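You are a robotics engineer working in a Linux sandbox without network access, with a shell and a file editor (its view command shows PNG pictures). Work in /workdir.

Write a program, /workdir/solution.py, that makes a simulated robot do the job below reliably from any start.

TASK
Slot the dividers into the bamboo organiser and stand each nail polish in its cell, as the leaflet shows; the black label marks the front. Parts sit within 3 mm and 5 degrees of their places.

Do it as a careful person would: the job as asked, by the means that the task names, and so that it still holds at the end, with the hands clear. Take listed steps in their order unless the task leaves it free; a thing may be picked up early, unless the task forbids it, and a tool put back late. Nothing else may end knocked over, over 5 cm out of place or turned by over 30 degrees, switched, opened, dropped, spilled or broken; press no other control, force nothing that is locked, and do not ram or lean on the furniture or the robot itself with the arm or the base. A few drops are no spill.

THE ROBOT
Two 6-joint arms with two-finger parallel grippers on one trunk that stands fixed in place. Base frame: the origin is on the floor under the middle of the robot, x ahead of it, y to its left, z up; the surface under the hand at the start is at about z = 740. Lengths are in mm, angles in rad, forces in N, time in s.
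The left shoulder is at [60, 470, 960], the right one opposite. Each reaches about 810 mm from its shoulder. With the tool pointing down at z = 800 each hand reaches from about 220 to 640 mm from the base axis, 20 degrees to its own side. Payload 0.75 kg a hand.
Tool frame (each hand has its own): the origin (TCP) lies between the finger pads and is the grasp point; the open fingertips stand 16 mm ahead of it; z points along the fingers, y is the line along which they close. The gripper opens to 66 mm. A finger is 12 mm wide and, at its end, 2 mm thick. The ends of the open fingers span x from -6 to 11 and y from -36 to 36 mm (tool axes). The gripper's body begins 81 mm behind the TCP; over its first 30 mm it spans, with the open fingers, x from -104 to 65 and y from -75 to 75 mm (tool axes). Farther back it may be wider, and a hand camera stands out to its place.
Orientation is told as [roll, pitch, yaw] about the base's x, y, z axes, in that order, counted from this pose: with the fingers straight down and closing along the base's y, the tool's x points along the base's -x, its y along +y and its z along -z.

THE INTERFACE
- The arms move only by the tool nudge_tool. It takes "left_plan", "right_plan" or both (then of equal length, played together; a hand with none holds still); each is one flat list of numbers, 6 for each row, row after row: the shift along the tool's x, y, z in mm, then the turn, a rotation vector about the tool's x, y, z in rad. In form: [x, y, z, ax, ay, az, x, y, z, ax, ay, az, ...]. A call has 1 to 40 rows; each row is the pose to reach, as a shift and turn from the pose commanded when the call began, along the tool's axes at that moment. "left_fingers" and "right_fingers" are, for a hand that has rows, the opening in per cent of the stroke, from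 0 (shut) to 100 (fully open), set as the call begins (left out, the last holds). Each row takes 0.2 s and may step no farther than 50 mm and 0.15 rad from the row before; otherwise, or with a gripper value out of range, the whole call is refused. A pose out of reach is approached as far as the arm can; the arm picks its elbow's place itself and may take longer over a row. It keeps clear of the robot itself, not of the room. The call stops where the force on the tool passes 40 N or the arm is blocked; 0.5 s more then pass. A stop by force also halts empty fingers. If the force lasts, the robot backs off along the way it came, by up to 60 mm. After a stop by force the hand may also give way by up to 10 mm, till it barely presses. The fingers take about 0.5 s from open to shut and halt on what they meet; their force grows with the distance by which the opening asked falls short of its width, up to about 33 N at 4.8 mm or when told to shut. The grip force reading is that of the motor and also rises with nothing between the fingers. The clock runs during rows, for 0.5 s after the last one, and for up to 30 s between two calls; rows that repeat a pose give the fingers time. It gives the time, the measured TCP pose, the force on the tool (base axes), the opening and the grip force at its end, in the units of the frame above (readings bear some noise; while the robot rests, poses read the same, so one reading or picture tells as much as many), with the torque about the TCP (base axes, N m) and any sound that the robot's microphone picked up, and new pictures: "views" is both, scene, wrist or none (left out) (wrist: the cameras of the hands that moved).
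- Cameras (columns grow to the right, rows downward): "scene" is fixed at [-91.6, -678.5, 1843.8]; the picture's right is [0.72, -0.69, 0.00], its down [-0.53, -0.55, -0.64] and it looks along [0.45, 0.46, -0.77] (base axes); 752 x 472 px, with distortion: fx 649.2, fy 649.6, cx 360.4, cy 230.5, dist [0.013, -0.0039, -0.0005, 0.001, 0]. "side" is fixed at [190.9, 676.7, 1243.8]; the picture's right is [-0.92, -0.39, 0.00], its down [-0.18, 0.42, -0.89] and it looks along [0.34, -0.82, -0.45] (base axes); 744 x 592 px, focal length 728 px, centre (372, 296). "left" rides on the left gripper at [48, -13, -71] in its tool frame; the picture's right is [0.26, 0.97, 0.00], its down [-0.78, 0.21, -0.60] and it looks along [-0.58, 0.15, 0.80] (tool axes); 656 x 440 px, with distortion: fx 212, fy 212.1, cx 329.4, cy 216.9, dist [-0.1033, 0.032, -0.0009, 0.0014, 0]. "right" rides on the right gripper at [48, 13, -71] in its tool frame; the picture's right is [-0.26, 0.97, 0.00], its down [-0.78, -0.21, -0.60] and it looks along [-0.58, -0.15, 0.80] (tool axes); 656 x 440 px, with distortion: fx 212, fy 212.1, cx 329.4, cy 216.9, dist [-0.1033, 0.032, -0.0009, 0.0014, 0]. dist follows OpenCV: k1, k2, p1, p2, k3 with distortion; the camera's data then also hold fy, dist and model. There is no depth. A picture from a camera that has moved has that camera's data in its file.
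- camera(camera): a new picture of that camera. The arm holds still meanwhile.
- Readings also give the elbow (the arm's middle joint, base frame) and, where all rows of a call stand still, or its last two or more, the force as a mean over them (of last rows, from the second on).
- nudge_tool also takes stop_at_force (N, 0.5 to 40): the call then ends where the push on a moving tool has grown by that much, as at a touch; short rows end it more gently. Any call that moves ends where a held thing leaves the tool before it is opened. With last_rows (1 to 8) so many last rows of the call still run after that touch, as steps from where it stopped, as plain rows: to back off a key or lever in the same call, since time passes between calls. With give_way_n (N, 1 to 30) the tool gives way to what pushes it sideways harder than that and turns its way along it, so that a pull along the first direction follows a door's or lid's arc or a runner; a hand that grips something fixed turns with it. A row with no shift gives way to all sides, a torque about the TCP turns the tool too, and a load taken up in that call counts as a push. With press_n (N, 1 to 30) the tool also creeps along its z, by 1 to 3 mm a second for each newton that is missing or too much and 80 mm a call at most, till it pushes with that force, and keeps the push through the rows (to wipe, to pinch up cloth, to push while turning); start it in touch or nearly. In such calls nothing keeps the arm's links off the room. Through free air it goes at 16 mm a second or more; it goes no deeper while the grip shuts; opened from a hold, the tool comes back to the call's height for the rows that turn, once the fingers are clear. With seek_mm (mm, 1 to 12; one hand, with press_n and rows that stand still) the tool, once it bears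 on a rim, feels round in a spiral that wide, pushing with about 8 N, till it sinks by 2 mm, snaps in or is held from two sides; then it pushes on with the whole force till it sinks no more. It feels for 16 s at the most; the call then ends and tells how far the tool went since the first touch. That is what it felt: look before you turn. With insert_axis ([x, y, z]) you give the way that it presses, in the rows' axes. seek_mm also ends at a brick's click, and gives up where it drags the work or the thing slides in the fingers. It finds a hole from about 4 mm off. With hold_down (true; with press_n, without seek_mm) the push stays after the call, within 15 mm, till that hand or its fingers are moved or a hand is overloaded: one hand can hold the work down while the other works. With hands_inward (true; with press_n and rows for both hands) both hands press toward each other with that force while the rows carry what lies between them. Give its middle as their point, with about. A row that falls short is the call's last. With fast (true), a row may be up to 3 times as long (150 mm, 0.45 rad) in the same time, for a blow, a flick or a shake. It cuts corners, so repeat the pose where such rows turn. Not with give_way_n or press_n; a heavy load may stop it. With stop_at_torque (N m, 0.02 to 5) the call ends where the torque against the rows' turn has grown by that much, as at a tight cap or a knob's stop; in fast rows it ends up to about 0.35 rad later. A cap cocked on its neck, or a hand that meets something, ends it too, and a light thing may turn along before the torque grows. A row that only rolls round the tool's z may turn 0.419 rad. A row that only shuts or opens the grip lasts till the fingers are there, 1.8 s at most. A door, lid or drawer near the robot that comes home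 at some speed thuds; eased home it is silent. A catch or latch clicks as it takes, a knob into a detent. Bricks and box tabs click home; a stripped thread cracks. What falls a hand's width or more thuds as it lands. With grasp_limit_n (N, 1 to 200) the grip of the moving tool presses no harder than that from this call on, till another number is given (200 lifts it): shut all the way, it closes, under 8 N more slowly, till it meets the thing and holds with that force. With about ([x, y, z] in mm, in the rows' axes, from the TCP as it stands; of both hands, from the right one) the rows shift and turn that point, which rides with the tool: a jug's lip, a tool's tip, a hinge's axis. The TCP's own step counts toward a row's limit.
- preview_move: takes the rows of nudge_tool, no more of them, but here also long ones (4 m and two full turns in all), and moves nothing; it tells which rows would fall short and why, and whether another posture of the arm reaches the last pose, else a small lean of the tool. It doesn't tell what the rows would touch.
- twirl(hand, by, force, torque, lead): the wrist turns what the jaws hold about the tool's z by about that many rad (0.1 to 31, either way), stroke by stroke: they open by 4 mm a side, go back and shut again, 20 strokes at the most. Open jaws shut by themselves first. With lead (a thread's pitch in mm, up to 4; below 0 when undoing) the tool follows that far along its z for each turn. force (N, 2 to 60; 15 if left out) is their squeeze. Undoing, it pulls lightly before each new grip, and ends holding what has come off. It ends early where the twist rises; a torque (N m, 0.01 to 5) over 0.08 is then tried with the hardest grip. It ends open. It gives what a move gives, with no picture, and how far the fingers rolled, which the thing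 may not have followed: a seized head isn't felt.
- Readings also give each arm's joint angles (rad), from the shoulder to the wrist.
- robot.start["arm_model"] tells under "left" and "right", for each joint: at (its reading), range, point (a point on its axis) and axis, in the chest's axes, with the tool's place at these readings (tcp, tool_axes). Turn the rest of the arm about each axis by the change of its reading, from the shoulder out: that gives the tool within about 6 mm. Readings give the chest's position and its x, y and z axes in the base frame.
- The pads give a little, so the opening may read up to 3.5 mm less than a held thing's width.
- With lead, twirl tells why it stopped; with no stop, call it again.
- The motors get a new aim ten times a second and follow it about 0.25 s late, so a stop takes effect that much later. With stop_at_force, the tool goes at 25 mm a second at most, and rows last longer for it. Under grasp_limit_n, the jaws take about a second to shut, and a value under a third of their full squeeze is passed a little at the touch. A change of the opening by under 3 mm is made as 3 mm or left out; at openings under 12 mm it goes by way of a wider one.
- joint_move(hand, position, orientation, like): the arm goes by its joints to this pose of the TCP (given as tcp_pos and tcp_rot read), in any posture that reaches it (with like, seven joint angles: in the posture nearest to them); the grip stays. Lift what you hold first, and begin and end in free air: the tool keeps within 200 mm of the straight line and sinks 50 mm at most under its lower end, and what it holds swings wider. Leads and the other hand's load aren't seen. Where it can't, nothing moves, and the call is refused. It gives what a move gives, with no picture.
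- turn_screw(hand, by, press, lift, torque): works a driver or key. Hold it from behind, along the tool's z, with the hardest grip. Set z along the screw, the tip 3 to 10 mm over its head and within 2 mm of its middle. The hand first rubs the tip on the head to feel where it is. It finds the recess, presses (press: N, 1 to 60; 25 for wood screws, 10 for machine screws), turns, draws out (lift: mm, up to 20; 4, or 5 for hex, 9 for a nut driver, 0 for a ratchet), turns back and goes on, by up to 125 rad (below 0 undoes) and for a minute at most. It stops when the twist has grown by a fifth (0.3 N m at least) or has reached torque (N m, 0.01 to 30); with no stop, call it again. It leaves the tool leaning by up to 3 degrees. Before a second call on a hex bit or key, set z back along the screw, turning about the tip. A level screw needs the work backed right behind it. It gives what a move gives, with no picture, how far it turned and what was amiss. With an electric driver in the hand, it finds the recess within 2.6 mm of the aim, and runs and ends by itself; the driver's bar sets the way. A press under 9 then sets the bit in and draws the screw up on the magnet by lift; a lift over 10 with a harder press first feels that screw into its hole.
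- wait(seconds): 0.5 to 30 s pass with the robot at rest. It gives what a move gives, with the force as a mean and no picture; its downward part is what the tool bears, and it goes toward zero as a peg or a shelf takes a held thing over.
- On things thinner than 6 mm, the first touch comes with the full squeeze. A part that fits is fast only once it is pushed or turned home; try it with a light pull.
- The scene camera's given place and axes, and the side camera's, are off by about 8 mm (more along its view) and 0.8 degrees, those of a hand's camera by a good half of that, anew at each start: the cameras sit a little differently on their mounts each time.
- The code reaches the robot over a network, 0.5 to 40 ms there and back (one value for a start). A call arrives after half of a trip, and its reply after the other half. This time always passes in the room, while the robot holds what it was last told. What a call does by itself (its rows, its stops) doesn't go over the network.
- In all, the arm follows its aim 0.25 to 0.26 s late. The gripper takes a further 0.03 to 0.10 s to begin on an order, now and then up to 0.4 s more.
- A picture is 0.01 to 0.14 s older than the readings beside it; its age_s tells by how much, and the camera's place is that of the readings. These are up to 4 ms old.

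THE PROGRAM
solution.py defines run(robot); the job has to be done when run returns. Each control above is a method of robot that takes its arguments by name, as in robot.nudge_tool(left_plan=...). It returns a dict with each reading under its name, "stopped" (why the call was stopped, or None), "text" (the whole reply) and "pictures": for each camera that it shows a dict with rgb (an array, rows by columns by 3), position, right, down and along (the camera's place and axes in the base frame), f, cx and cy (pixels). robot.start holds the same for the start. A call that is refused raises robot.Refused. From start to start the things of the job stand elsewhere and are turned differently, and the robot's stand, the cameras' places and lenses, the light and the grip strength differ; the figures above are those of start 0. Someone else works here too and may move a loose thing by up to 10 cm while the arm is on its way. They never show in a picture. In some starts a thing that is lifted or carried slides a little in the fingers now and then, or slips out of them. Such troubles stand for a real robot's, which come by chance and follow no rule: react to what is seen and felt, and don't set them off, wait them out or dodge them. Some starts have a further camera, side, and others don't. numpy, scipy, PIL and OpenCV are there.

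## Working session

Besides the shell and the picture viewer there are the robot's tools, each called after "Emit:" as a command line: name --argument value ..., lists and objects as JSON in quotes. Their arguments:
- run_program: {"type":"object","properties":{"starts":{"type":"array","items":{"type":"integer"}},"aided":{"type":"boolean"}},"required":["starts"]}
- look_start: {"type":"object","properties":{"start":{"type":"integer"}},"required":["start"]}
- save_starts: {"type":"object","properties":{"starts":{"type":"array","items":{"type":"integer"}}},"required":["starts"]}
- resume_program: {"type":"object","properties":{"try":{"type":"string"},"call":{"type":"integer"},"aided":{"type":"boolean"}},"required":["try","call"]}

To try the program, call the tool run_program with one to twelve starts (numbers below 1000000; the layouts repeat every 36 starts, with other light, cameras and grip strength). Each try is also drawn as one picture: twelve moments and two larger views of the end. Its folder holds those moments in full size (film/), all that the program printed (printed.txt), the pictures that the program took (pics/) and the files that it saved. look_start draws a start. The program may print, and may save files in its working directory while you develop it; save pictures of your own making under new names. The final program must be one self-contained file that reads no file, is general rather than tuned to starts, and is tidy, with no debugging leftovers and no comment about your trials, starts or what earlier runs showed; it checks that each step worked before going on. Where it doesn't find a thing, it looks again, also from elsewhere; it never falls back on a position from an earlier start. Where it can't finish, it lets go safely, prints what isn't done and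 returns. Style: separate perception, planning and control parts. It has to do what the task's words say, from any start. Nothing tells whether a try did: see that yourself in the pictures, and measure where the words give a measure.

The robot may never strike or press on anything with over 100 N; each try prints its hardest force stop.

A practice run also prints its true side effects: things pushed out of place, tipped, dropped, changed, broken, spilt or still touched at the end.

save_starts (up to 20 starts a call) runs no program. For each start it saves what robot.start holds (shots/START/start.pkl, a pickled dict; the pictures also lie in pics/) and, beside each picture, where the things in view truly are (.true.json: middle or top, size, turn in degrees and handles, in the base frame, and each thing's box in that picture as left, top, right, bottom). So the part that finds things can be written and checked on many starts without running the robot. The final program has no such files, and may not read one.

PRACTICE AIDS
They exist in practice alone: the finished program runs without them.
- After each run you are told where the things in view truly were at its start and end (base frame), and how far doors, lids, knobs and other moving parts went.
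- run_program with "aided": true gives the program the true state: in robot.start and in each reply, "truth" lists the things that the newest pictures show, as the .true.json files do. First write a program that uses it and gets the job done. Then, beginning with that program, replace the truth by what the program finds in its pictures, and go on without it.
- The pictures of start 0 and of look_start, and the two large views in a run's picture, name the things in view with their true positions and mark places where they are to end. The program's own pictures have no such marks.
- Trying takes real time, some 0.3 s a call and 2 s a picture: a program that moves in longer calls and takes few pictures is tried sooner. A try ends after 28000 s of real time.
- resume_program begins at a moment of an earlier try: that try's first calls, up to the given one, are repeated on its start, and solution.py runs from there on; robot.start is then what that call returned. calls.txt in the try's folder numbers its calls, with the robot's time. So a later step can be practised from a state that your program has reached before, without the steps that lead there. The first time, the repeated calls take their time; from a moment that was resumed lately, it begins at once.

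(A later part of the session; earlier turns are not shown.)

```bash
cd /workdir && cat src/00_head* src/10_geometry* src/20_models*
```

```text
"""Slots seven dividers into a bamboo organiser and stands seven nail polishes in their cells.

The hands' cameras find the organiser, the rack of dividers and the bottles. Edge models of these are fitted to
the pictures, and one Kalman filter turns the fits into the parts' poses and the soft arms' true poses. Both hands
slide the organiser within easy reach, the left hand puts the dividers in, the right hand the bottles, and both
slide it back. Each step is checked in pictures and tried again if it fails; dropped parts are looked for.
"""
import collections
import itertools

import cv2
import numpy as np
from scipy.sparse import coo_matrix
from scipy.sparse.csgraph import dijkstra
from scipy.spatial import cKDTree
from scipy.spatial.transform import Rotation

# --------------------------------------------------------------------------------------------------
# Geometry: poses are 4 x 4 matrices, twists are [shift, rotation vector], lengths are in mm.
# --------------------------------------------------------------------------------------------------

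X, Y, Z = np.eye(3)
DOWNWARD, HALF_TURN = np.diag([-1.0, 1.0, -1.0]), np.diag([-1.0, -1.0, 1.0, 1.0])


def unit(vectors):
    vectors = np.asarray(vectors, float)
    return vectors / np.maximum(np.linalg.norm(vectors, axis=-1, keepdims=True), 1e-9)


def wrap(angle):
    return (angle + np.pi) % (2 * np.pi) - np.pi


def skew(v):
    return np.array([[0, -v[2], v[1]], [v[2], 0, -v[0]], [-v[1], v[0], 0.0]])


def turn(axis, angle):
    k = skew(axis)
    return np.eye(3) + np.sin(angle) * k + (1 - np.cos(angle)) * k @ k


def pose(position=(0, 0, 0), rotation=None):
    result = np.eye(4)
    result[:3, 3] = position
    if rotation is not None:
        result[:3, :3] = rotation
    return result


def flat_pose(x, y, z, yaw):
    return pose((x, y, z), turn(Z, yaw))


def yaw_of(place):
    return np.arctan2(place[1, 0], place[0, 0])


def inverse(place):
    return pose(-place[:3, :3].T @ place[:3, 3], place[:3, :3].T)


def apply(place, points):
    return np.asarray(points, float) @ place[:3, :3].T + place[:3, 3]


def shifted(place, shift):
    return pose(place[:3, 3] + shift, place[:3, :3])


def twist_pose(twist):
    return pose(twist[:3], turn(unit(twist[3:]), np.linalg.norm(twist[3:])))


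def pose_twist(place):
    return np.r_[place[:3, 3], Rotation.from_matrix(place[:3, :3]).as_rotvec()]


def gap(start, end):
    """The shift and the turn from one pose to another, along the axes of their common frame."""
    return np.r_[end[:3, 3] - start[:3, 3], Rotation.from_matrix(end[:3, :3] @ start[:3, :3].T).as_rotvec()]


def distance(start, end, lever=200.0):
    """How far apart two poses are, a turn counting as the way it makes at the end of a lever."""
    return np.linalg.norm(gap(start, end) * np.repeat([1, lever], 3))


def blend(start, end, part):
    step = gap(start, end) * part
    return pose(start[:3, 3] + step[:3], twist_pose(step)[:3, :3] @ start[:3, :3])


def turn_about(point, axis, angle):
    rotation = turn(axis, angle)
    return pose(point - rotation @ point, rotation)


def nearest_half_turn(place, reference):
    """The pose, or the same turned by half a turn about its z, whichever is nearer to the reference."""
    return place if place[:3, 0] @ reference[:3, 0] >= 0 else place @ HALF_TURN


def rectangle(place, half):
    return apply(place, [(x * half[0], y * half[1], 0) for x, y in ((1, 1), (-1, 1), (-1, -1), (1, -1))])[:, :2]


def lattice(low, high, spacing):
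    """Points that fill a box."""
    size = np.subtract(high, low)
    counts = np.maximum(np.rint(size / spacing), 1).astype(int)
    return low + (np.indices(counts).reshape(3, -1).T + 0.5) / counts * size


def adjoint(place):
    rotation = place[:3, :3]
    return np.block([[rotation, skew(place[:3, 3]) @ rotation], [np.zeros((3, 3)), rotation]])


def spread(shift, degrees):
    """The covariance of a twist with these standard deviations."""
    return np.diag(np.r_[np.broadcast_to(shift, 3), np.radians(np.broadcast_to(degrees, 3))] ** 2)


def tool_pose(position, yaw, tilt=0.0):
    """The tool pointing down, its tip swung by tilt toward the heading yaw."""
    return pose(position, turn(Z, yaw) @ DOWNWARD @ turn(Y, -tilt))


class Chain:
    """The kinematics of one arm."""

    JOINTS = [0, 1, 3, 4, 5, 6]
    LEVER = np.r_[1, 1, 1, 200, 200, 200]
    MARGIN = np.array([0.1, 0.035, 0.3, 0.1, 0.06, 0.1])

    def __init__(self, model, chest):
        self.zero = np.array(model["at"])[self.JOINTS]
        self.low, self.high = np.array(model["range"])[self.JOINTS].T
        self.points = apply(chest, np.array(model["point"])[self.JOINTS])
        self.axes = unit(np.array(model["axis"])[self.JOINTS] @ chest[:3, :3].T)
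        self.home = chest @ pose(model["tcp"], Rotation.from_matrix(np.array(model["tool_axes"]).T).as_matrix())
        self.shoulder = self.points[1]
        self.wrist = apply(inverse(self.home), self.points[4])
        upper_arm = turn(self.axes[1], self.high[1] - 0.08 - self.zero[1]) @ (self.points[2] - self.shoulder)
        self.lowest_elbow = np.array([np.hypot(*upper_arm[:2]), upper_arm[2]])
        self.forearm = np.linalg.norm(self.points[4] - self.points[2])

    def forward(self, angles):
        """The tool's pose, and the joints' twists in the base frame as columns."""
        place, twists = np.eye(4), np.zeros((6, 6))
        for i, (axis, point, angle) in enumerate(zip(self.axes, self.points, angles - self.zero)):
            twists[3:, i] = place[:3, :3] @ axis
            twists[:3, i] = skew(apply(place, point)) @ twists[3:, i]
            place = place @ turn_about(point, axis, angle)
        return place @ self.home, twists

    def refine(self, angles, position):
        """Coarse joint readings, changed as little as brings the tool to a finely read position."""
        place, twists = self.forward(angles)
        return angles + np.linalg.pinv((adjoint(pose(-place[:3, 3])) @ twists)[:3]) @ (position - place[:3, 3])

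    def solve(self, goal, angles):
        """The joint angles near the given ones that reach the goal, or None."""
        angles = np.array(angles, float)
        for _ in range(40):
            place, twists = self.forward(angles)
            error = gap(place, goal) * self.LEVER
            if np.abs(error).max() < 0.01:
                inside = (angles > self.low + self.MARGIN).all() and (angles < self.high - self.MARGIN).all()
                return angles if inside else None
            jacobian = adjoint(pose(-place[:3, 3])) @ twists * self.LEVER[:, None]
            step = np.linalg.solve(jacobian.T @ jacobian + np.eye(6), jacobian.T @ error)
            angles += step * min(1.0, 0.35 / np.abs(step).max())
        return None

    def posture(self, goal):
        """Elbow-up joint angles for the goal, or None."""
        offset = apply(goal, self.wrist) - self.shoulder
        zero_heading = np.arctan2(*np.cross(self.axes[1], Z)[1::-1])
        for flip in (0, np.pi):
            waist = wrap(self.zero[0] + (np.arctan2(offset[1], offset[0]) - zero_heading + flip) * self.axes[0][2])
            seed = np.array([waist, 0.0, 1.3, 0.0, 1.3, 0.0])
            place = self.forward(seed)[0]
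            if (place[:3, 3] - self.shoulder)[:2] @ offset[:2] > 0:
                seed[5] = yaw_of(inverse(goal) @ place)
                return self.solve(goal, seed)
        return None

    @staticmethod
    def mirrored(angles):
        """The joint angles that give the same pose with the wrist rolled over."""
        return np.r_[angles[:3], wrap(angles[3] + np.pi), -angles[4], wrap(angles[5] + np.pi)]

    def is_easy(self, goal):
        """Whether the goal is reached with the wrist well bent and not rolled far."""
        angles = self.posture(goal)
        return angles is not None and angles[4] > 0.25 and abs(angles[3]) < 1.4 and abs(angles[5]) < 2.8

    def line(self, start, end, step):
        """Poses on a straight line, closer at its ends. Where turning evenly would wring the wrist, they turn as the joints do."""
        def parts(length):
            return (1 - np.cos(np.linspace(0, np.pi, int(1.5 * length / step) + 3)[1:])) / 2

        poses = [blend(start, end, part) for part in parts(distance(start, end))]
        first, last = self.posture(start), self.posture(end)
        swing = 0 if first is None or last is None else np.abs(last - first).max()
        if swing < 1.2 or all(map(self.is_easy, poses)) and np.abs(np.diff([first, *map(self.posture, poses)], axis=0)).max() < 0.5:
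            return poses
        return [pose(blend(start, end, part)[:3, 3], self.forward(first + (last - first) * part)[0][:3, :3])
                for part in parts(max(distance(start, end), 200 * swing))]

    def excess(self, radius, height):
        """How far a wrist so far out from the shoulder and over it is beyond what elbow and shoulder allow."""
        by_elbow = np.hypot(radius, height) - 0.989 * (np.linalg.norm(self.lowest_elbow) + self.forearm)
        by_shoulder = np.hypot(np.maximum(radius - self.lowest_elbow[0], 0), np.minimum(height - self.lowest_elbow[1], 0))
        return np.maximum(by_elbow, by_shoulder - self.forearm)

    def overreach(self, tools):
        """How far these poses of the tool are beyond reach; below zero within it."""
        wrist = tools[..., :3, :3] @ self.wrist + tools[..., :3, 3] - self.shoulder
        return self.excess(np.linalg.norm(wrist[..., :2], axis=-1), wrist[..., 2])
# --------------------------------------------------------------------------------------------------
# Models: the parts, the hand and the leaflet's plan.
# The organiser's frame lies on the table under its middle, with x from the label to the back.
# A divider's frame is the middle of its top edge, with x along it. A bottle's is its foot.
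# --------------------------------------------------------------------------------------------------

TABLE, TRAY_FLOOR = 740.0, 5.0
ORGANISER_HALF = np.array([111.5, 137.0])
WALL, RIB, RIM, FLOOR, PITCH = 8.0, 4.0, 46.0, 6.0, 51.0
DIVIDER_HALF = {"long": 128.5, "short": 103.0}
DIVIDER_HEIGHT, DIVIDER_THICKNESS, NOTCH, NOTCH_MOUTH = 40.0, 5.0, 5.7, 8.0
DIVIDER_KINDS = {f"divider {i + 1}": kind for i, kind in enumerate(["short", "long"] * 3 + ["short"])}
RACK_HALF = np.array([140.0, 120.0])
RACK_PLACES = {name: pose((0, (i - 3) * 33, TRAY_FLOOR + DIVIDER_HEIGHT)) for i, name in enumerate(DIVIDER_KINDS)}
RACK_POSTS = np.array([(x, place[1, 3] + y, 18) for place in RACK_PLACES.values() for x in (-58, -46, 46, 58) for y in (-6, 6)])
BODY_RADIUS, CAP_RADIUS, CAP_MIDDLE, BOTTLE_HEIGHT = 18.0, 9.0, 60.0, 78.0
BOTTLE_PROFILE = np.array([(0, 0.3), (17.9, 0.3), (17.9, 33.5), (16.7, 36.3), (9.7, 42), (8.4, 77.8), (0, 77.9)])
FULL_OPENING, PAD_MIDDLE = 66.0, np.array([3.0, 0, 8])

# The leaflet: long dividers first, then the short ones, then the bottles.
SLOTS = dict(zip(sorted(DIVIDER_KINDS, key=DIVIDER_KINDS.get),
                 [flat_pose(x * PITCH, 0, RIM, -np.pi / 2) for x in (1, 0, -1)]
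                 + [flat_pose(0, y * PITCH, RIM, 0) for y in (1.5, 0.5, -0.5, -1.5)]))
CELLS = {colour: pose((x * PITCH, y * PITCH, FLOOR)) for colour, x, y in (
    ("red", 1.5, 2), ("orange", 1.5, 1), ("yellow", 1.5, 0), ("green", 1.5, -1), ("blue", 1.5, -2),
    ("pink", -0.5, 1), ("purple", -0.5, -1))}
PARTS = {**SLOTS, **CELLS}

# Hue, its tolerance (degrees) and the least saturation; and the same where a picture is overexposed.
TINTS = {"red": (2, 10, 0.5), "orange": (21, 9, 0.52), "yellow": (49, 10, 0.5), "green": (128, 28, 0.3),
         "blue": (218, 18, 0.42), "purple": (273, 22, 0.3), "pink": (336, 14, 0.15), "bamboo": (38, 22, 0.22)}
GLARING_TINTS = {"orange": (34, 9, 0.5), "yellow": (57, 9, 0.3), "pink": (316, 22, 0.1), "bamboo": (54, 14, 0.14)}

# Kinds of edge: of a lit top face, against what lies behind, of a notch, of wood on the lining, of a finger, of a bottle.
TOP, OUTLINE, CUT, BORDER, DARK, PAINT = range(6)


def title(name):
    return f"the {name} bottle" if name in CELLS else f"{DIVIDER_KINDS[name]} {name}" if name in SLOTS else f"the {name}"


def middle_of(name):
    return Z * (BOTTLE_HEIGHT if name in CELLS else -DIVIDER_HEIGHT) / 2


class Shape:
    """Boxes that hide what lies behind them, and points on the edges that a picture shows."""

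    def __init__(self):
        self.boxes, self.rows = np.zeros((0, 2, 3)), np.zeros((0, 13))

    def box(self, corner, opposite):
        self.boxes = np.concatenate([self.boxes, np.sort([corner, opposite], axis=0)[None]])

    def edge(self, start, end, face, outward, kind):
        """Points 1 mm apart on the edge where a face with this normal ends toward outward."""
        start, end = np.array(start, float), np.array(end, float)
        count = max(1, int(np.linalg.norm(end - start) - 1))
        along = unit(end - start)
        points = (start + end) / 2 + along * (np.arange(count) - (count - 1) / 2)[:, None]
        self.rows = np.vstack([self.rows, np.c_[points, np.tile(np.r_[along, face, outward, kind], (count, 1))]])

    def edges(self, eye):
        """The rows of the edge points that are turned toward the eye."""
        to_eye, kind = unit(eye - self.rows[:, :3]), self.rows[:, 12]
        facing, outer_facing = (to_eye * self.rows[:, 6:9]).sum(1), (to_eye * self.rows[:, 9:12]).sum(1)
        return self.rows[(facing > np.where(kind == CUT, 0.2, 0.03)) & ((kind != OUTLINE) | (outer_facing < 0.02)) | (kind == DARK)]

    def surface(self):
        """Points on the shape that a hand has to keep clear of."""
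        return self.rows[::4, :3]

    def filling(self, spacing):
        return np.vstack([lattice(low, high, spacing) for low, high in self.boxes])

    def hides(self, eye, points):
        ray = points - eye
        ray[np.abs(ray) < 1e-9] = 1e-9
        crossings = (self.boxes[None] - eye) / ray[:, None, None, :]
        enter, leave = crossings.min(2).max(2), crossings.max(2).min(2)
        return ((enter < leave) & (enter < 1) & (leave > 0)).any(1)


class BottleShape(Shape):
    """A solid of revolution, whose outline depends on where it is seen from."""

    def __init__(self, colour):
        super().__init__()
        self.colour = colour

    @staticmethod
    def radius(height):
        return np.interp(height, *BOTTLE_PROFILE[1:-1].T[::-1], 0, 0)

    def edges(self, eye):
        outline, rings = Shape(), []
        bearing, distance = np.arctan2(eye[1], eye[0]), np.hypot(eye[0], eye[1])
        normals = unit(np.diff(BOTTLE_PROFILE, axis=0)[:, ::-1] * (1, -1))
        for start, end, (out, up) in zip(BOTTLE_PROFILE[1:-2], BOTTLE_PROFILE[2:-1], normals[1:-1]):
            cosine = (start[0] * out + (start[1] - eye[2]) * up) / (out * distance + 1e-9)
            for side in (-1, 1) if abs(cosine) < 0.95 else ():
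                radial = turn(Z, bearing + side * np.arccos(cosine)) @ X
                outline.edge(radial * start[0] + Z * start[1], radial * end[0] + Z * end[1], 0 * Z, radial * out + Z * up, PAINT)
        for (radius, height), below, above in zip(BOTTLE_PROFILE[1:-1], normals, normals[1:]):
            angles = np.arange(0, 2 * np.pi, 1 / radius)
            radial = np.c_[np.cos(angles), np.sin(angles), 0 * angles]
            points, faces = radial * radius + Z * height, [radial * out + Z * up for out, up in (below, above)]
            seen = [((eye - points) * face).sum(1) > 0 for face in faces]
            keep = (seen[0] != seen[1]) | seen[1] & (height > BOTTLE_HEIGHT - 1) & (unit(eye - Z * height)[2] > 0.3)
            outward = np.where((seen[0] & seen[1])[:, None], radial, unit(faces[0] + faces[1]))
            rings.append(np.c_[points, np.cross(Z, radial), 0 * points, outward, 0 * angles + PAINT][keep])
        return np.vstack([outline.rows] + rings)

    def surface(self):
        heights = np.r_[1, 17, 34, 48:BOTTLE_HEIGHT:9.8]
        return np.array([turn(Z, angle) @ (self.radius(z), 0, z) for z in heights for angle in np.arange(0, 6.2, np.pi / 5)])

    def filling(self, spacing):
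        points = lattice((-BODY_RADIUS, -BODY_RADIUS, 0), (BODY_RADIUS, BODY_RADIUS, BOTTLE_HEIGHT), spacing)
        return points[np.hypot(points[:, 0], points[:, 1]) < self.radius(points[:, 2])]

    def hides(self, eye, points):
        way = unit(eye - points)
        nearest = np.clip(((Z * BOTTLE_HEIGHT / 2 - points) * way).sum(1), 40, np.linalg.norm(eye - points, axis=1))
        samples = points[:, None] + way[:, None] * (nearest[:, None] + np.arange(-39, 42, 2.0))[..., None]
        return (np.hypot(samples[..., 0], samples[..., 1]) < self.radius(samples[..., 2])).any(1)


def between_slots(half, centres, width):
    ends = [-half] + [centre + side * width / 2 for centre in centres for side in (-1, 1)] + [half]
    return list(zip(ends[::2], ends[1::2]))


def grid_lines(count):
    return (np.arange(count) - (count - 1) / 2) * PITCH


def organiser_shape():
    shape = Shape()
    for axis, side in itertools.product((0, 1), (-1, 1)):
        out, along = np.eye(3)[axis] * side, np.eye(3)[1 - axis]
        span = along * ORGANISER_HALF[1 - axis]
        outer, groove, inner = (out * (ORGANISER_HALF[axis] - depth) for depth in (0, WALL, WALL + RIB))
        shape.box(outer - span, groove + span + Z * RIM)
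        shape.edge(outer - span + Z * RIM, outer + span + Z * RIM, Z, out, TOP)
        shape.edge(outer - span + Z * 2, outer + span + Z * 2, out, -Z, OUTLINE)
        ribs = between_slots(ORGANISER_HALF[1 - axis] - WALL - RIB, grid_lines(4 - axis), NOTCH_MOUTH)
        for i, (start, end) in enumerate(np.array(ribs)[..., None] * along):
            shape.box(inner + start, groove + end + Z * RIM)
            shape.edge(inner + start + Z * RIM, inner + end + Z * RIM, Z, -out, TOP)
            shape.edge(inner + start + Z * FLOOR, inner + end + Z * FLOOR, -out, -Z, BORDER)
            if i > 0:
                shape.edge(inner + start + Z * RIM, groove + start + Z * RIM, Z, -along, TOP)
            if i < len(ribs) - 1:
                shape.edge(inner + end + Z * RIM, groove + end + Z * RIM, Z, along, TOP)
    return shape


def divider_shape(kind):
    """Long dividers are notched from above, short ones from below."""
    shape = Shape()
    half, y, height = DIVIDER_HALF[kind], DIVIDER_THICKNESS / 2, DIVIDER_HEIGHT
    upper, lower = (grid_lines(4), []) if kind == "long" else ([], grid_lines(3))
    for notches, top in ((upper, 0), (lower, -height / 2)):
        for start, end in between_slots(half, notches, NOTCH):
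            shape.box((start, -y, top - height / 2), (end, y, top))
    for side in (-1, 1):
        for start, end in between_slots(half, upper, NOTCH_MOUTH):
            shape.edge((start, side * y, 0), (end, side * y, 0), Z, side * Y, TOP)
            x = end if side > 0 else start
            shape.edge((x, -y, 0), (x, y, 0), Z, side * X, TOP)
        for start, end in between_slots(half, lower, NOTCH_MOUTH):
            shape.edge((start, side * y, -height), (end, side * y, -height), side * Y, -Z, OUTLINE)
        for way in (-1, 1):
            corner = (way * half, side * y, 2 - height), (way * half, side * y, 0)
            shape.edge(*corner, side * Y, way * X, CUT)
            shape.edge(*corner, way * X, side * Y, OUTLINE)
            for notches, start in ((upper, -2), (lower, 2 - height)):
                for x in np.add(notches, way * NOTCH / 2):
                    shape.edge((x, side * y, start), (x, side * y, -height / 2), side * Y, -way * X, CUT)
    return shape


def fallen_shape(upright):
    """Of a divider that lies or leans, the outline of its lit face is what shows."""
    shape = Shape()
    rows = np.vstack([upright.rows, upright.rows[upright.rows[:, 12] == TOP][:, np.r_[0:6, 9:12, 6:9, 12]]])
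    shape.boxes, shape.rows = upright.boxes, rows[np.abs(rows[:, 7]) > 0.5]
    shape.rows[shape.rows[:, 12] == OUTLINE, 12] = TOP
    return shape


def joined(parts):
    """One shape from (shape, pose) pairs that are turned by about whole right angles."""
    whole = Shape()
    for shape, place in parts:
        rows = shape.rows.copy()
        rows[:, :12] = (rows[:, :12].reshape(-1, 3) @ place[:3, :3].T).reshape(-1, 12)
        rows[:, :3] += place[:3, 3]
        whole.rows = np.vstack([whole.rows, rows])
        for corners in shape.boxes:
            whole.box(*apply(place, corners))
    return whole


# One finger in the tool frame, y counted from its inner face: two convex hulls; its outline and its cut-out.
FINGER_HULLS = [np.array(corners, float) for corners in (
    [(8.4, 0, 15.6), (-1.4, 0, 15.5), (8.4, 2.3, 14.8), (20, 27, -42), (22, 3, -42), (-26, 7, -53), (-22, 22, -53)],
    [(31, 3, -51), (31, 26, -51), (24, 26, -42), (32, 28, -59), (28, 28, -67), (-26, 6, -53), (-26, 6, -68),
     (22, 3, -70), (22, 30, -70)])]
FINGER_OUTLINE = [((8.58, 2.25, 14.66), (17.18, 20.85, -28.17), Y), ((-0.59, -0.26, 15.62), (-23.66, 6.15, -47.47), -X),
                  ((8.45, -0.04, 14.72), (-1.32, -0.25, 14.35), Z), ((0.98, 2.21, -6.82), (-16.34, 7.01, -54.76), -X),
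                  ((-15.72, 7.22, -56.8), (-4.31, 7.31, -56.81), -Z), ((3.05, 2.32, -6.76), (6.0, 3.88, -22.09), X)]


def finger_shape(opening):
    shape = Shape()
    for side, (start, end, outward) in itertools.product((-1, 1), FINGER_OUTLINE):
        start, end = ((np.array(point) + Y * opening / 2) * (1, side, 1) for point in (start, end))
        shape.edge(start, end, np.zeros(3), outward * (1, side, 1), DARK)
    return shape


def hand_shape(opening):
    """Generous boxes round the fingers, the gripper's body, its camera and the wrist."""
    shape = Shape()
    for side, (back, front, thickness, high, low) in itertools.product((-1, 1), (
            (-7, 13, 6, 7, 17), (-10, 15, 11, -6, 7), (-14, 18, 16, -18, -6), (-16, 19, 19, -25, -18), (-18, 21, 22, -32, -25),
            (-26, 34, 32, -81, -32))):
        shape.box((back, side * (opening / 2 - 1), high), (front, side * (opening / 2 + thickness), low))
    shape.box((-42, -77, -125), (42, 77, -78))
    shape.box((30, -28, -105), (70, 28, -66))
    shape.box((-122, -28, -160), (-30, 28, -92))
    shape.box((-45, -45, -260), (45, 45, -120))
    return shape


ORGANISER = organiser_shape()
DIVIDERS = {kind: divider_shape(kind) for kind in DIVIDER_HALF}
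FALLEN_DIVIDERS = {kind: fallen_shape(shape) for kind, shape in DIVIDERS.items()}
```

```bash
cd /workdir && cat src/30_vision* src/40_estimate*
```

```text
# --------------------------------------------------------------------------------------------------
# Perception, part 1: finding shapes in one picture and fitting them to its edges.
# --------------------------------------------------------------------------------------------------

class View:
    """A picture with its lens, and the part of it that the fingers leave free."""

    def __init__(self, picture, camera, cast=(1, 1, 1)):
        self.camera, self.place = camera, None
        self.rgb = np.minimum(picture["rgb"] * (max(cast) / np.array(cast)), 255).astype(np.float32)
        self.focal = np.array([picture["f"], picture.get("fy", picture["f"])])
        self.centre = np.array([picture["cx"], picture["cy"]])
        self.distortion = np.array(picture.get("dist", np.zeros(5)), float)
        self.free = np.zeros(self.rgb.shape[:2], np.uint8)
        self.free[3:-3, 3:-3] = 1

    def project(self, points):
        depth = np.maximum(points[..., 2], 1e-3)
        x, y = np.clip(points[..., 0] / depth, -20, 20), np.clip(points[..., 1] / depth, -20, 20)
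        k1, k2, p1, p2, k3 = self.distortion
        r2 = x * x + y * y
        near = np.minimum(r2, 6.0)
        gain = 1 + near * (k1 + near * (k2 + near * k3))
        return np.stack([x * gain + 2 * p1 * x * y + p2 * (r2 + 2 * x * x),
                         y * gain + p1 * (r2 + 2 * y * y) + 2 * p2 * x * y], -1) * self.focal + self.centre

    def sample(self, pixels, image=None):
        pixels = pixels.astype(np.float32)
        return cv2.remap(self.rgb if image is None else image, pixels[..., 0], pixels[..., 1], cv2.INTER_LINEAR,
                         borderMode=cv2.BORDER_REPLICATE)

    def is_free(self, pixels):
        height, width = self.free.shape
        return self.free[np.clip(np.round(pixels[..., 1]), 0, height - 1).astype(int),
                         np.clip(np.round(pixels[..., 0]), 0, width - 1).astype(int)] > 0

    def mask_fingers(self, tool, opening, margin=6):
        mask = np.zeros_like(self.free)
        mix = np.linspace(0, 1, 7)[:, None, None, None]
        for side, hull in itertools.product((-1, 1), FINGER_HULLS):
            corners = apply(tool, (hull + Y * opening / 2) * (1, side, 1))
            points = (corners[:, None] * mix + corners[None] * (1 - mix)).reshape(-1, 3)
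            pixels = np.clip(self.project(points[points[:, 2] > 3]), -3000, 3000)
            cv2.fillConvexPoly(mask, cv2.convexHull(pixels.astype(np.int32)), 1)
        self.free[cv2.dilate(mask, np.ones((2 * margin + 1,) * 2, np.uint8)) > 0] = 0

    def colour_cast(self):
        """The colour in which the camera shows the grey fingers."""
        fingers = self.rgb[cv2.erode(1 - self.free, np.ones((25, 25), np.uint8)) > 0]
        logs = np.log(np.vstack([fingers[fingers.min(1) > 20], np.ones(3)]))
        return np.exp(np.median(logs - logs.mean(1, keepdims=True), axis=0))


def likeness(rgb, tint):
    """How well the colours of an image match a named tint, from 0 to 1."""
    hues, saturations, values = np.moveaxis(cv2.cvtColor(rgb.astype(np.float32) / 255, cv2.COLOR_RGB2HSV), -1, 0)

    def match(hue, tolerance, least):
        off = np.degrees(wrap(np.radians(hues - hue))) / tolerance
        return np.exp(-off ** 4) * np.clip((saturations - least) / 0.12 + 0.8, 0, 1)

    plain = match(*TINTS[tint]) * np.clip(values / 0.06 - 1.5, 0, 1)
    return np.maximum(plain, match(*GLARING_TINTS[tint]) * (values > 0.96) if tint in GLARING_TINTS else 0).astype(np.float32)


def glare(rgb):
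    """How far the colours of an image are washed out to white, from 0 to 1."""
    return np.clip((rgb.min(-1) - 228) / 16, 0, 1)


class EdgeScan:
    """The visible edge points of a shape at a pose, and what the picture shows across each of them."""

    STEP = 0.5

    def __init__(self, view, shape, place, others, reach, spacing=3.0):
        eye = inverse(place)[:3, 3]
        rows, tangent = self._visible(view, shape, place, others, spacing)
        self.count = len(rows)
        if not self.count:
            return
        points = apply(place, rows[:, :3])
        self.pixels = view.project(points)
        normal = tangent[:, ::-1] * (1, -1)
        inward = view.project(apply(place, rows[:, :3] - 0.2 * rows[:, 9:12])) - self.pixels
        normal *= np.where((normal * inward).sum(1) < 0, -1, 1)[:, None]
        slope = np.stack([((view.project(points + 0.01 * a) - self.pixels) * normal).sum(1) * 100 for a in (X, Y, Z)], 1)
        self.jacobian = np.hstack([slope, np.cross(points, slope)])
        steps = int(reach / self.STEP) + 1
        self.offsets = np.arange(-steps, steps + 1) * self.STEP
        line = self.pixels[:, None] + normal[:, None] * (np.arange(-steps - 2, steps + 3) * self.STEP)[None, :, None]
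        colour = sum(view.sample(line + tangent[:, None] * along) for along in (-1.2, 0, 1.2)) / 3
        if isinstance(shape, BottleShape):
            contrast = self._paint_contrast(colour, shape.colour)
        else:
            contrast = self._wood_contrast(colour, rows[:, 12:], (unit(eye - rows[:, :3]) * rows[:, 9:12]).sum(1) > 0.05)
        usable = view.is_free(line[:, 2:-2])
        self.glare = glare(colour) * (rows[:, 12:] == PAINT)
        self.response = np.where(usable, contrast ** 2 / (contrast ** 2 + 0.15 ** 2), 0.3)
        change = colour[:, 3:-1] - colour[:, 1:-3] + 0.5 * (colour[:, 4:] - colour[:, :-4])
        self.sharpness = np.linalg.norm(change, axis=2) * (contrast > 0.05) * usable

    @staticmethod
    def _visible(view, shape, place, others, spacing):
        eye = inverse(place)[:3, 3]
        rows = shape.edges(eye)
        points = apply(place, rows[:, :3])
        pixels = view.project(points)
        keep = (points[:, 2] > 8) & view.is_free(pixels)
        rows, pixels = rows[keep], pixels[keep]
        tangent = view.project(apply(place, rows[:, :3] + 0.2 * rows[:, 3:6])) - pixels
        keep = np.diff(np.cumsum(np.linalg.norm(tangent, axis=1) * 5 / spacing).astype(int), prepend=-1) > 0
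        rows, tangent = rows[keep], unit(tangent[keep])
        lifted = rows[:, :3] + 0.3 * rows[:, 6:9] + 0.3 * rows[:, 9:12] * (rows[:, 12:] != BORDER)
        keep = ~shape.hides(eye, lifted)
        for other, other_place in others:
            relative = inverse(other_place) @ place
            keep[keep] = ~other.hides(apply(relative, eye), apply(relative, lifted[keep]))
        return rows[keep], tangent[keep]

    @staticmethod
    def _wood_contrast(colour, kind, wood_beyond):
        """Top faces are lighter than what adjoins them, wood is warmer than all else, fingers are darker."""
        light = np.log(colour[..., :2].mean(2) + 20)
        warmth = np.log((colour[..., 0] + 20) / (colour[..., 2] + 20))
        lighter, warmer = light[:, 4:] - light[:, :-4], warmth[:, 4:] - warmth[:, :-4]
        lighter = (np.maximum(lighter * ((kind == TOP) * 1.0 - (kind == DARK)), 0)
                   + np.abs(lighter) * (0.5 * (kind == OUTLINE) + (kind == CUT)))
        warmer = np.maximum(warmer, 0) * np.where((kind == TOP) & wood_beyond[:, None] | (kind == DARK), 0, 1.3)
        return np.hypot(lighter, warmer)

    @staticmethod
    def _paint_contrast(colour, tint):
        """Any change of colour counts, the more so where it leads inward to the bottle's own hue or is cut short by glare."""
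        logs = np.log(colour + 20) + 0.25 * np.clip((colour - 215) / 40, 0, 1) ** 2
        step = logs[:, 4:] - logs[:, :-4]
        hue = np.cos(np.radians(TINTS[tint][0] - np.array([0, 120, 240]))) * np.sqrt(2 / 3)
        return 0.7 * np.linalg.norm(step - 0.5 * step.mean(2, keepdims=True), axis=2) + 1.6 * np.maximum(step @ hue, 0)

    def peaks(self):
        """The offset of the best edge on each line, less what glare eats of a bottle, and its strength."""
        s = self.sharpness
        is_peak = (s[:, 1:-1] >= s[:, :-2]) & (s[:, 1:-1] > s[:, 2:]) & (s[:, :-2] > 0) & (s[:, 2:] > 0)
        nearness = np.exp(-0.5 * (self.offsets[1:-1] / self.offsets[-1] * 1.5) ** 2)
        merit = is_peak * self.response[:, 1:-1] * s[:, 1:-1] ** 0.5 * nearness
        row, best = np.arange(self.count), merit.argmax(1) + 1
        before, at, after = s[row, best - 1], s[row, best], s[row, best + 1]
        found = merit[row, best - 1] > 0
        fine = np.where(found, 0.5 * (before - after) / np.minimum(before - 2 * at + after, -1e-6), 0)
        eaten = 0.55 * self.glare[row, np.maximum(best - 2, 0)]
        return self.offsets[best] + fine * self.STEP - eaten, self.response[row, best] * found


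class Fit:
    """A shape's pose in a picture. Its edges ask for a twist from there with matrix @ twist = target."""

    def __init__(self, view, shape, guess, covariance, others):
        self.view, self.shape, self.others = view, shape, others
        self.pose, self.share, self.count, self.in_view = guess, 0.0, 0, 0
        scale = np.r_[1, 1, 1, 150, 150, 150]
        values, vectors = np.linalg.eigh(covariance * np.outer(scale, scale))
        basis = vectors * np.sqrt(np.maximum(values, 1e-6)) / scale[:, None]
        random = np.random.default_rng(0)
        for part in (1.0, 0.4, 0.15):
            if not self._search(basis * part, random):
                break
        self._refine(basis, np.linalg.solve(basis, pose_twist(self.pose @ inverse(guess))))

    def _search(self, basis, random):
        """Moves to the pose within the prior whose edges respond best; tells whether the prior was wide."""
        probe = EdgeScan(self.view, self.shape, self.pose, self.others, 1, 6.0)
        if probe.count < 4:
            return False
        reach = float(np.clip(2.5 * np.percentile(np.linalg.norm(probe.jacobian @ basis, axis=1), 80), 3, 70))
        scan = EdgeScan(self.view, self.shape, self.pose, self.others, reach, 5.0 if probe.count > 40 else 2.5)
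        if scan.count < 4:
            return False
        effect = scan.jacobian @ basis
        middle, rows = len(scan.offsets) // 2, np.arange(scan.count)
        curvature, axes = np.linalg.eigh(effect.T @ effect / scan.count)
        cloud, blur = random.standard_normal((1500, 6)), reach / 7
        while True:
            smooth = cv2.dilate(scan.response.astype(np.float32), np.ones((1, 2 * int(blur) + 1), np.uint8))
            smooth = cv2.GaussianBlur(smooth, (0, 1), max(blur / scan.STEP * 0.7, 0.5))
            smooth[:, [0, -1]] = 0.1
            for _ in range(2):
                columns = np.clip(np.rint(cloud @ effect.T / scan.STEP).astype(int) + middle, 0, 2 * middle)
                best = cloud[np.argsort(0.003 * (cloud ** 2).sum(1) - smooth[rows, columns].mean(1))[:60]]
                scatter = axes / np.sqrt(np.maximum(curvature, 0) / (0.5 * blur) ** 2 + 6)
                cloud = np.vstack([best, np.repeat(best, 9, 0) + random.standard_normal((540, 6)) @ scatter.T])
            if blur < 1:
                self.pose = twist_pose(basis @ best[0]) @ self.pose
                return reach > 8
            blur *= 0.65

    def _refine(self, basis, moved):
        for reach, tolerance in ((4, 2.0), (3, 1.2), (2, 0.8), (2, 0.6)):
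            scan = EdgeScan(self.view, self.shape, self.pose, self.others, reach)
            if scan.count < 8:
                return
            offset, strength = scan.peaks()
            effect, step = scan.jacobian @ basis, np.zeros(6)
            for _ in range(4):
                weight = strength / (1 + ((offset - effect @ step) / tolerance) ** 2) ** 2
                step = np.linalg.solve(effect.T @ (effect * weight[:, None]) + np.eye(6), effect.T @ (weight * offset) - moved)
            moved = moved + step
            self.pose = twist_pose(basis @ step) @ self.pose
        residual = offset - effect @ step
        self.pixels, self.good = scan.pixels, (strength > 0.3) & (np.abs(residual) < 1.0)
        self.in_view, self.count = scan.count, int(self.good.sum())
        washed_out = scan.glare[:, 4:-4].min(1)
        self.share = float(self.count / np.where(self.good, 1, 1 - 0.75 * washed_out).sum())
        self.surprise = float(np.linalg.norm(moved))
        if isinstance(self.shape, BottleShape):
            self.share *= min(1.0, self._fill() / 0.3)
        orthogonal, self.matrix = np.linalg.qr(scan.jacobian * np.sqrt(weight)[:, None])
        self.target = orthogonal.T @ (residual * np.sqrt(weight))

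    def _fill(self):
        """How much of what lies just inside a bottle's outline has its colour; glare counts little."""
        axis = self.view.project(apply(self.pose, np.outer([20, 30, 50, 60, 70], Z)))
        nearest = axis[np.linalg.norm(self.pixels[:, None] - axis, axis=2).argmin(1)]
        inside = self.view.sample(np.stack([self.pixels + (nearest - self.pixels) * part for part in (0.25, 0.5)]))
        return likeness(inside, self.shape.colour).sum() / (1 - 0.75 * glare(inside)).sum()


def table_grid(height, cell):
    x, y = np.meshgrid(np.arange(150, 860, cell), np.arange(-720, 720, cell), indexing="ij")
    return np.stack([x, y, np.full(x.shape, height)], -1).astype(float)


def propose_wood(view, shape, count=6, cell=5.0):
    """Poses on the table where the picture's bamboo-coloured patches resemble the shape, best first."""
    grid = table_grid(TABLE + shape.boxes[..., 2].mean() + 8, cell)
    pixels = view.project(apply(inverse(view.place), grid))
    wood = np.where(view.is_free(pixels), view.sample(pixels, likeness(view.rgb, "bamboo")), 0.35).astype(np.float32)
    offsets = np.stack(np.meshgrid(*[np.arange(-44, 45) * cell] * 2, indexing="ij"), -1)
    yaws, scores = np.radians(np.arange(-90, 90, 7.5)), []
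    for yaw in yaws:
        local = (offsets @ turn(Z, yaw)[:2, :2])[:, :, None]
        outside = np.maximum(np.maximum(shape.boxes[:, 0, :2] - local, local - shape.boxes[:, 1, :2]), 0)
        distance = np.linalg.norm(outside, axis=-1).min(-1)
        on, off = distance < 7, (distance > 28) & (distance < 60)
        scores.append(cv2.filter2D(wood, -1, (on / on.sum() - off / off.sum()).astype(np.float32)))
    scores, found = np.array(scores), []
    for _ in range(count):
        k, i, j = np.unravel_index(scores.argmax(), scores.shape)
        if scores[k, i, j] < 0.15:
            break
        found.append(flat_pose(*grid[i, j, :2], TABLE, yaws[k]))
        scores[np.arange(k - 2, k + 3) % len(yaws), max(i - 4, 0):i + 5, max(j - 4, 0):j + 5] = -1
    return found


def propose_bottles(view, colour, height, count=3, cell=4.0):
    """Poses of a bottle, standing so high, whose outline this colour fills; and some behind them, as glare may hide its cap."""
    feet = table_grid(TABLE + height, cell)
    toward = unit(view.place[:3, 3] - feet)
    across = unit(np.cross(Z, toward))
    upward = np.cross(toward, across)
    top, foot = Z * BOTTLE_HEIGHT + upward * CAP_RADIUS * toward[..., 2:], -upward * BODY_RADIUS * toward[..., 2:]
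    inside = [Z * z + across * s for z, s in ((32, -12), (32, 12), (24, 0), (42, 0), (56, 0), (68, 0))]
    inside += [top - upward * 3, top - upward * 7]
    outside = [Z * z + across * s for z, s in ((20, -25), (20, 25), (50, -22), (50, 22), (72, -17), (72, 17))]
    outside += [top + upward * 10, foot - upward * 4, foot - upward * 10]
    tinted = likeness(view.rgb, colour) * view.free
    filled, spilt = (np.mean([view.sample(view.project(apply(inverse(view.place), feet + offset)), image) for offset in offsets], axis=0)
                     for offsets, image in ((inside, np.maximum(tinted, 0.25 * glare(view.rgb))), (outside, tinted)))
    scores, found = cv2.GaussianBlur(filled - spilt, (0, 0), 0.8), []
    for _ in range(count):
        i, j = np.unravel_index(scores.argmax(), scores.shape)
        if scores[i, j] < 0.35:
            break
        found += [pose(feet[i, j] + np.cross(Z, across[i, j]) * behind) for behind in (0, 10, 20)]
        scores[max(i - 5, 0):i + 6, max(j - 5, 0):j + 6] = -1
    return found


def unexplained(view, tint, known):
    """An image that is 1 where the tint shows, -1 where it does not, and 0 on the fingers and on these known points."""
    pixels = view.project(apply(inverse(view.place), known))
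    covered = np.zeros_like(view.free)
    covered[tuple(np.rint(pixels[view.is_free(pixels)]).astype(int).T[::-1])] = 1
    return (2 * likeness(view.rgb, tint) - 1) * view.free * (1 - cv2.dilate(covered, np.ones((7, 7), np.uint8)))


def propose_dropped(views, shape, tint, known, near):
    """The pose near a point, however tilted, in which a shape covers most of what is unexplained in all the views; or None."""
    images, solid, random = [unexplained(view, tint, known) for view in views], cKDTree(known), np.random.default_rng(0)

    def evidence(points, blur):
        return np.array([view.sample(view.project(apply(inverse(view.place), points)), cv2.GaussianBlur(image, (0, 0), blur))
                         for view, image in zip(views, images)])

    def remoteness(places):
        return np.minimum(np.linalg.norm((places - near)[..., :2], axis=-1) / 300, 0.7) ** 2

    points = shape.filling(5.0)
    lying = pose(points.mean(0), turn(Y, -np.pi / 2 * isinstance(shape, BottleShape)))
    points = apply(inverse(lying), random.permutation(points)[:90])
    extent = np.ptp(points, axis=0) + 5
    grid = np.vstack([table_grid(TABLE + height, 6.0) for height in range(4, 70, 8)])
    scores = evidence(grid, 2.0).mean(0) - remoteness(grid)
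    places = random.choice(grid[scores >= scores.max() - 0.25], 6000)
    angles = random.uniform(-np.pi, np.pi, places.shape) * (1, 0.08, 1) - np.outer(random.random(len(places)) < 0.2, Y) * np.pi / 2
    turns = Rotation.from_euler("xyz", angles)
    for size in np.geomspace(12, 0.8, 12):
        cloud = points @ turns.as_matrix().transpose(0, 2, 1) + places[:, None]
        areas = [np.abs(turns.inv().apply(unit(view.place[:3, 3] - places))) @ (extent.min() / extent) for view in views]
        sunk = np.maximum(TABLE + 1 - cloud[..., 2].min(1), 0) / 50 + 2 * np.isfinite(solid.query(cloud, distance_upper_bound=2.5)[0]).mean(1)
        merits = (evidence(cloud, max(size / 3, 1)).mean(2) * np.minimum(areas, 1)).mean(0) - sunk - remoteness(places)
        best = np.repeat(np.argsort(-merits)[:100], 15)
        noise = random.standard_normal((len(best), 6)) * size * (np.arange(len(best)) % 15 > 0)[:, None]
        places = places[best] + turns[best].apply(noise[:, :3] * (extent[0] / 160, 0.6, 0.6))
        turns = turns[best] * Rotation.from_rotvec(noise[:, 3:] / (25, extent[0] / 2, extent[0] / 2))
    return pose(places[0], turns[0].as_matrix()) @ inverse(lying) if merits.max() > 0 else None
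# --------------------------------------------------------------------------------------------------
# Perception, part 2: one Kalman filter over the arms' errors, the cameras' mounts and the parts' poses.
# --------------------------------------------------------------------------------------------------

class Frame:
    """A pose within a parent frame, with six error terms: a twist along its own axes."""

    def __init__(self, parent, local, terms):
        self.parent, self.local, self.terms = parent, local, terms

    def effect(self, place):
        return adjoint(place)

    def correct(self, error):
        self.local = self.local @ twist_pose(error)


class ArmFrame(Frame):
    """The end of an arm, whose six error terms are offsets of the joints' readings."""

    def __init__(self, chain, terms):
        super().__init__(None, np.eye(4), terms)
        self.chain, self.offsets = chain, np.zeros(6)

    def read(self, angles):
        self.angles = angles
        self.local, self.twists = self.chain.forward(angles + self.offsets)

    def effect(self, place):
        return self.twists

    def correct(self, error):
        self.offsets = self.offsets + error
        self.read(self.angles)


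class Estimate:
    """A tree of named frames with the joint covariance of their errors."""

    def __init__(self):
        self.frames, self.covariance = {}, np.zeros((0, 0))

    def _terms(self, name, covariance):
        if name in self.frames:
            terms = self.frames[name].terms
        else:
            terms = slice(len(self.covariance), len(self.covariance) + 6)
            self.covariance = np.pad(self.covariance, (0, 6))
        self.covariance[terms], self.covariance[:, terms] = 0, 0
        self.covariance[terms, terms] = covariance
        return terms

    def put(self, name, parent, local, covariance):
        self.frames[name] = Frame(parent, local, self._terms(name, covariance))

    def put_arm(self, name, chain, covariance):
        self.frames[name] = ArmFrame(chain, self._terms(name, covariance))

    def loosen(self, name, covariance):
        terms = self.frames[name].terms
        self.covariance[terms, terms] += covariance

    def fade(self, name, keep, covariance):
        """Lets a frame's error relax toward zero with this covariance, keeping a part of it."""
        frame = self.frames[name]
        frame.local = twist_pose(pose_twist(frame.local) * keep)
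        self.covariance[frame.terms] *= keep
        self.covariance[:, frame.terms] *= keep
        self.loosen(name, covariance * (1 - keep ** 2))

    def _locate(self, name):
        if name is None:
            return np.eye(4), np.zeros((6, len(self.covariance)))
        frame = self.frames[name]
        place, jacobian = self._locate(frame.parent)
        place = place @ frame.local
        jacobian[:, frame.terms] += frame.effect(place)
        return place, jacobian

    def relation(self, name, within):
        """A frame's pose within another, and how the error terms move it there."""
        (place, jacobian), (base, base_jacobian) = self._locate(name), self._locate(within)
        return inverse(base) @ place, adjoint(inverse(base)) @ (jacobian - base_jacobian)

    def pose(self, name, within=None):
        return self.relation(name, within)[0]

    def predict(self, name, within):
        place, jacobian = self.relation(name, within)
        return place, jacobian @ self.covariance @ jacobian.T

    def learn(self, name, within, fit):
        total = np.zeros(len(self.covariance))
        for _ in range(3):
            place, jacobian = self.relation(name, within)
            effect = fit.matrix @ jacobian
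            gain = np.linalg.solve(effect @ self.covariance @ effect.T + np.eye(6), effect @ self.covariance).T
            error = gain @ (fit.target - fit.matrix @ pose_twist(place @ inverse(fit.pose)) + effect @ total)
            for frame in self.frames.values():
                frame.correct((error - total)[frame.terms])
            total = error
        self.covariance -= gain @ effect @ self.covariance
        self.covariance = (self.covariance + self.covariance.T) / 2
```

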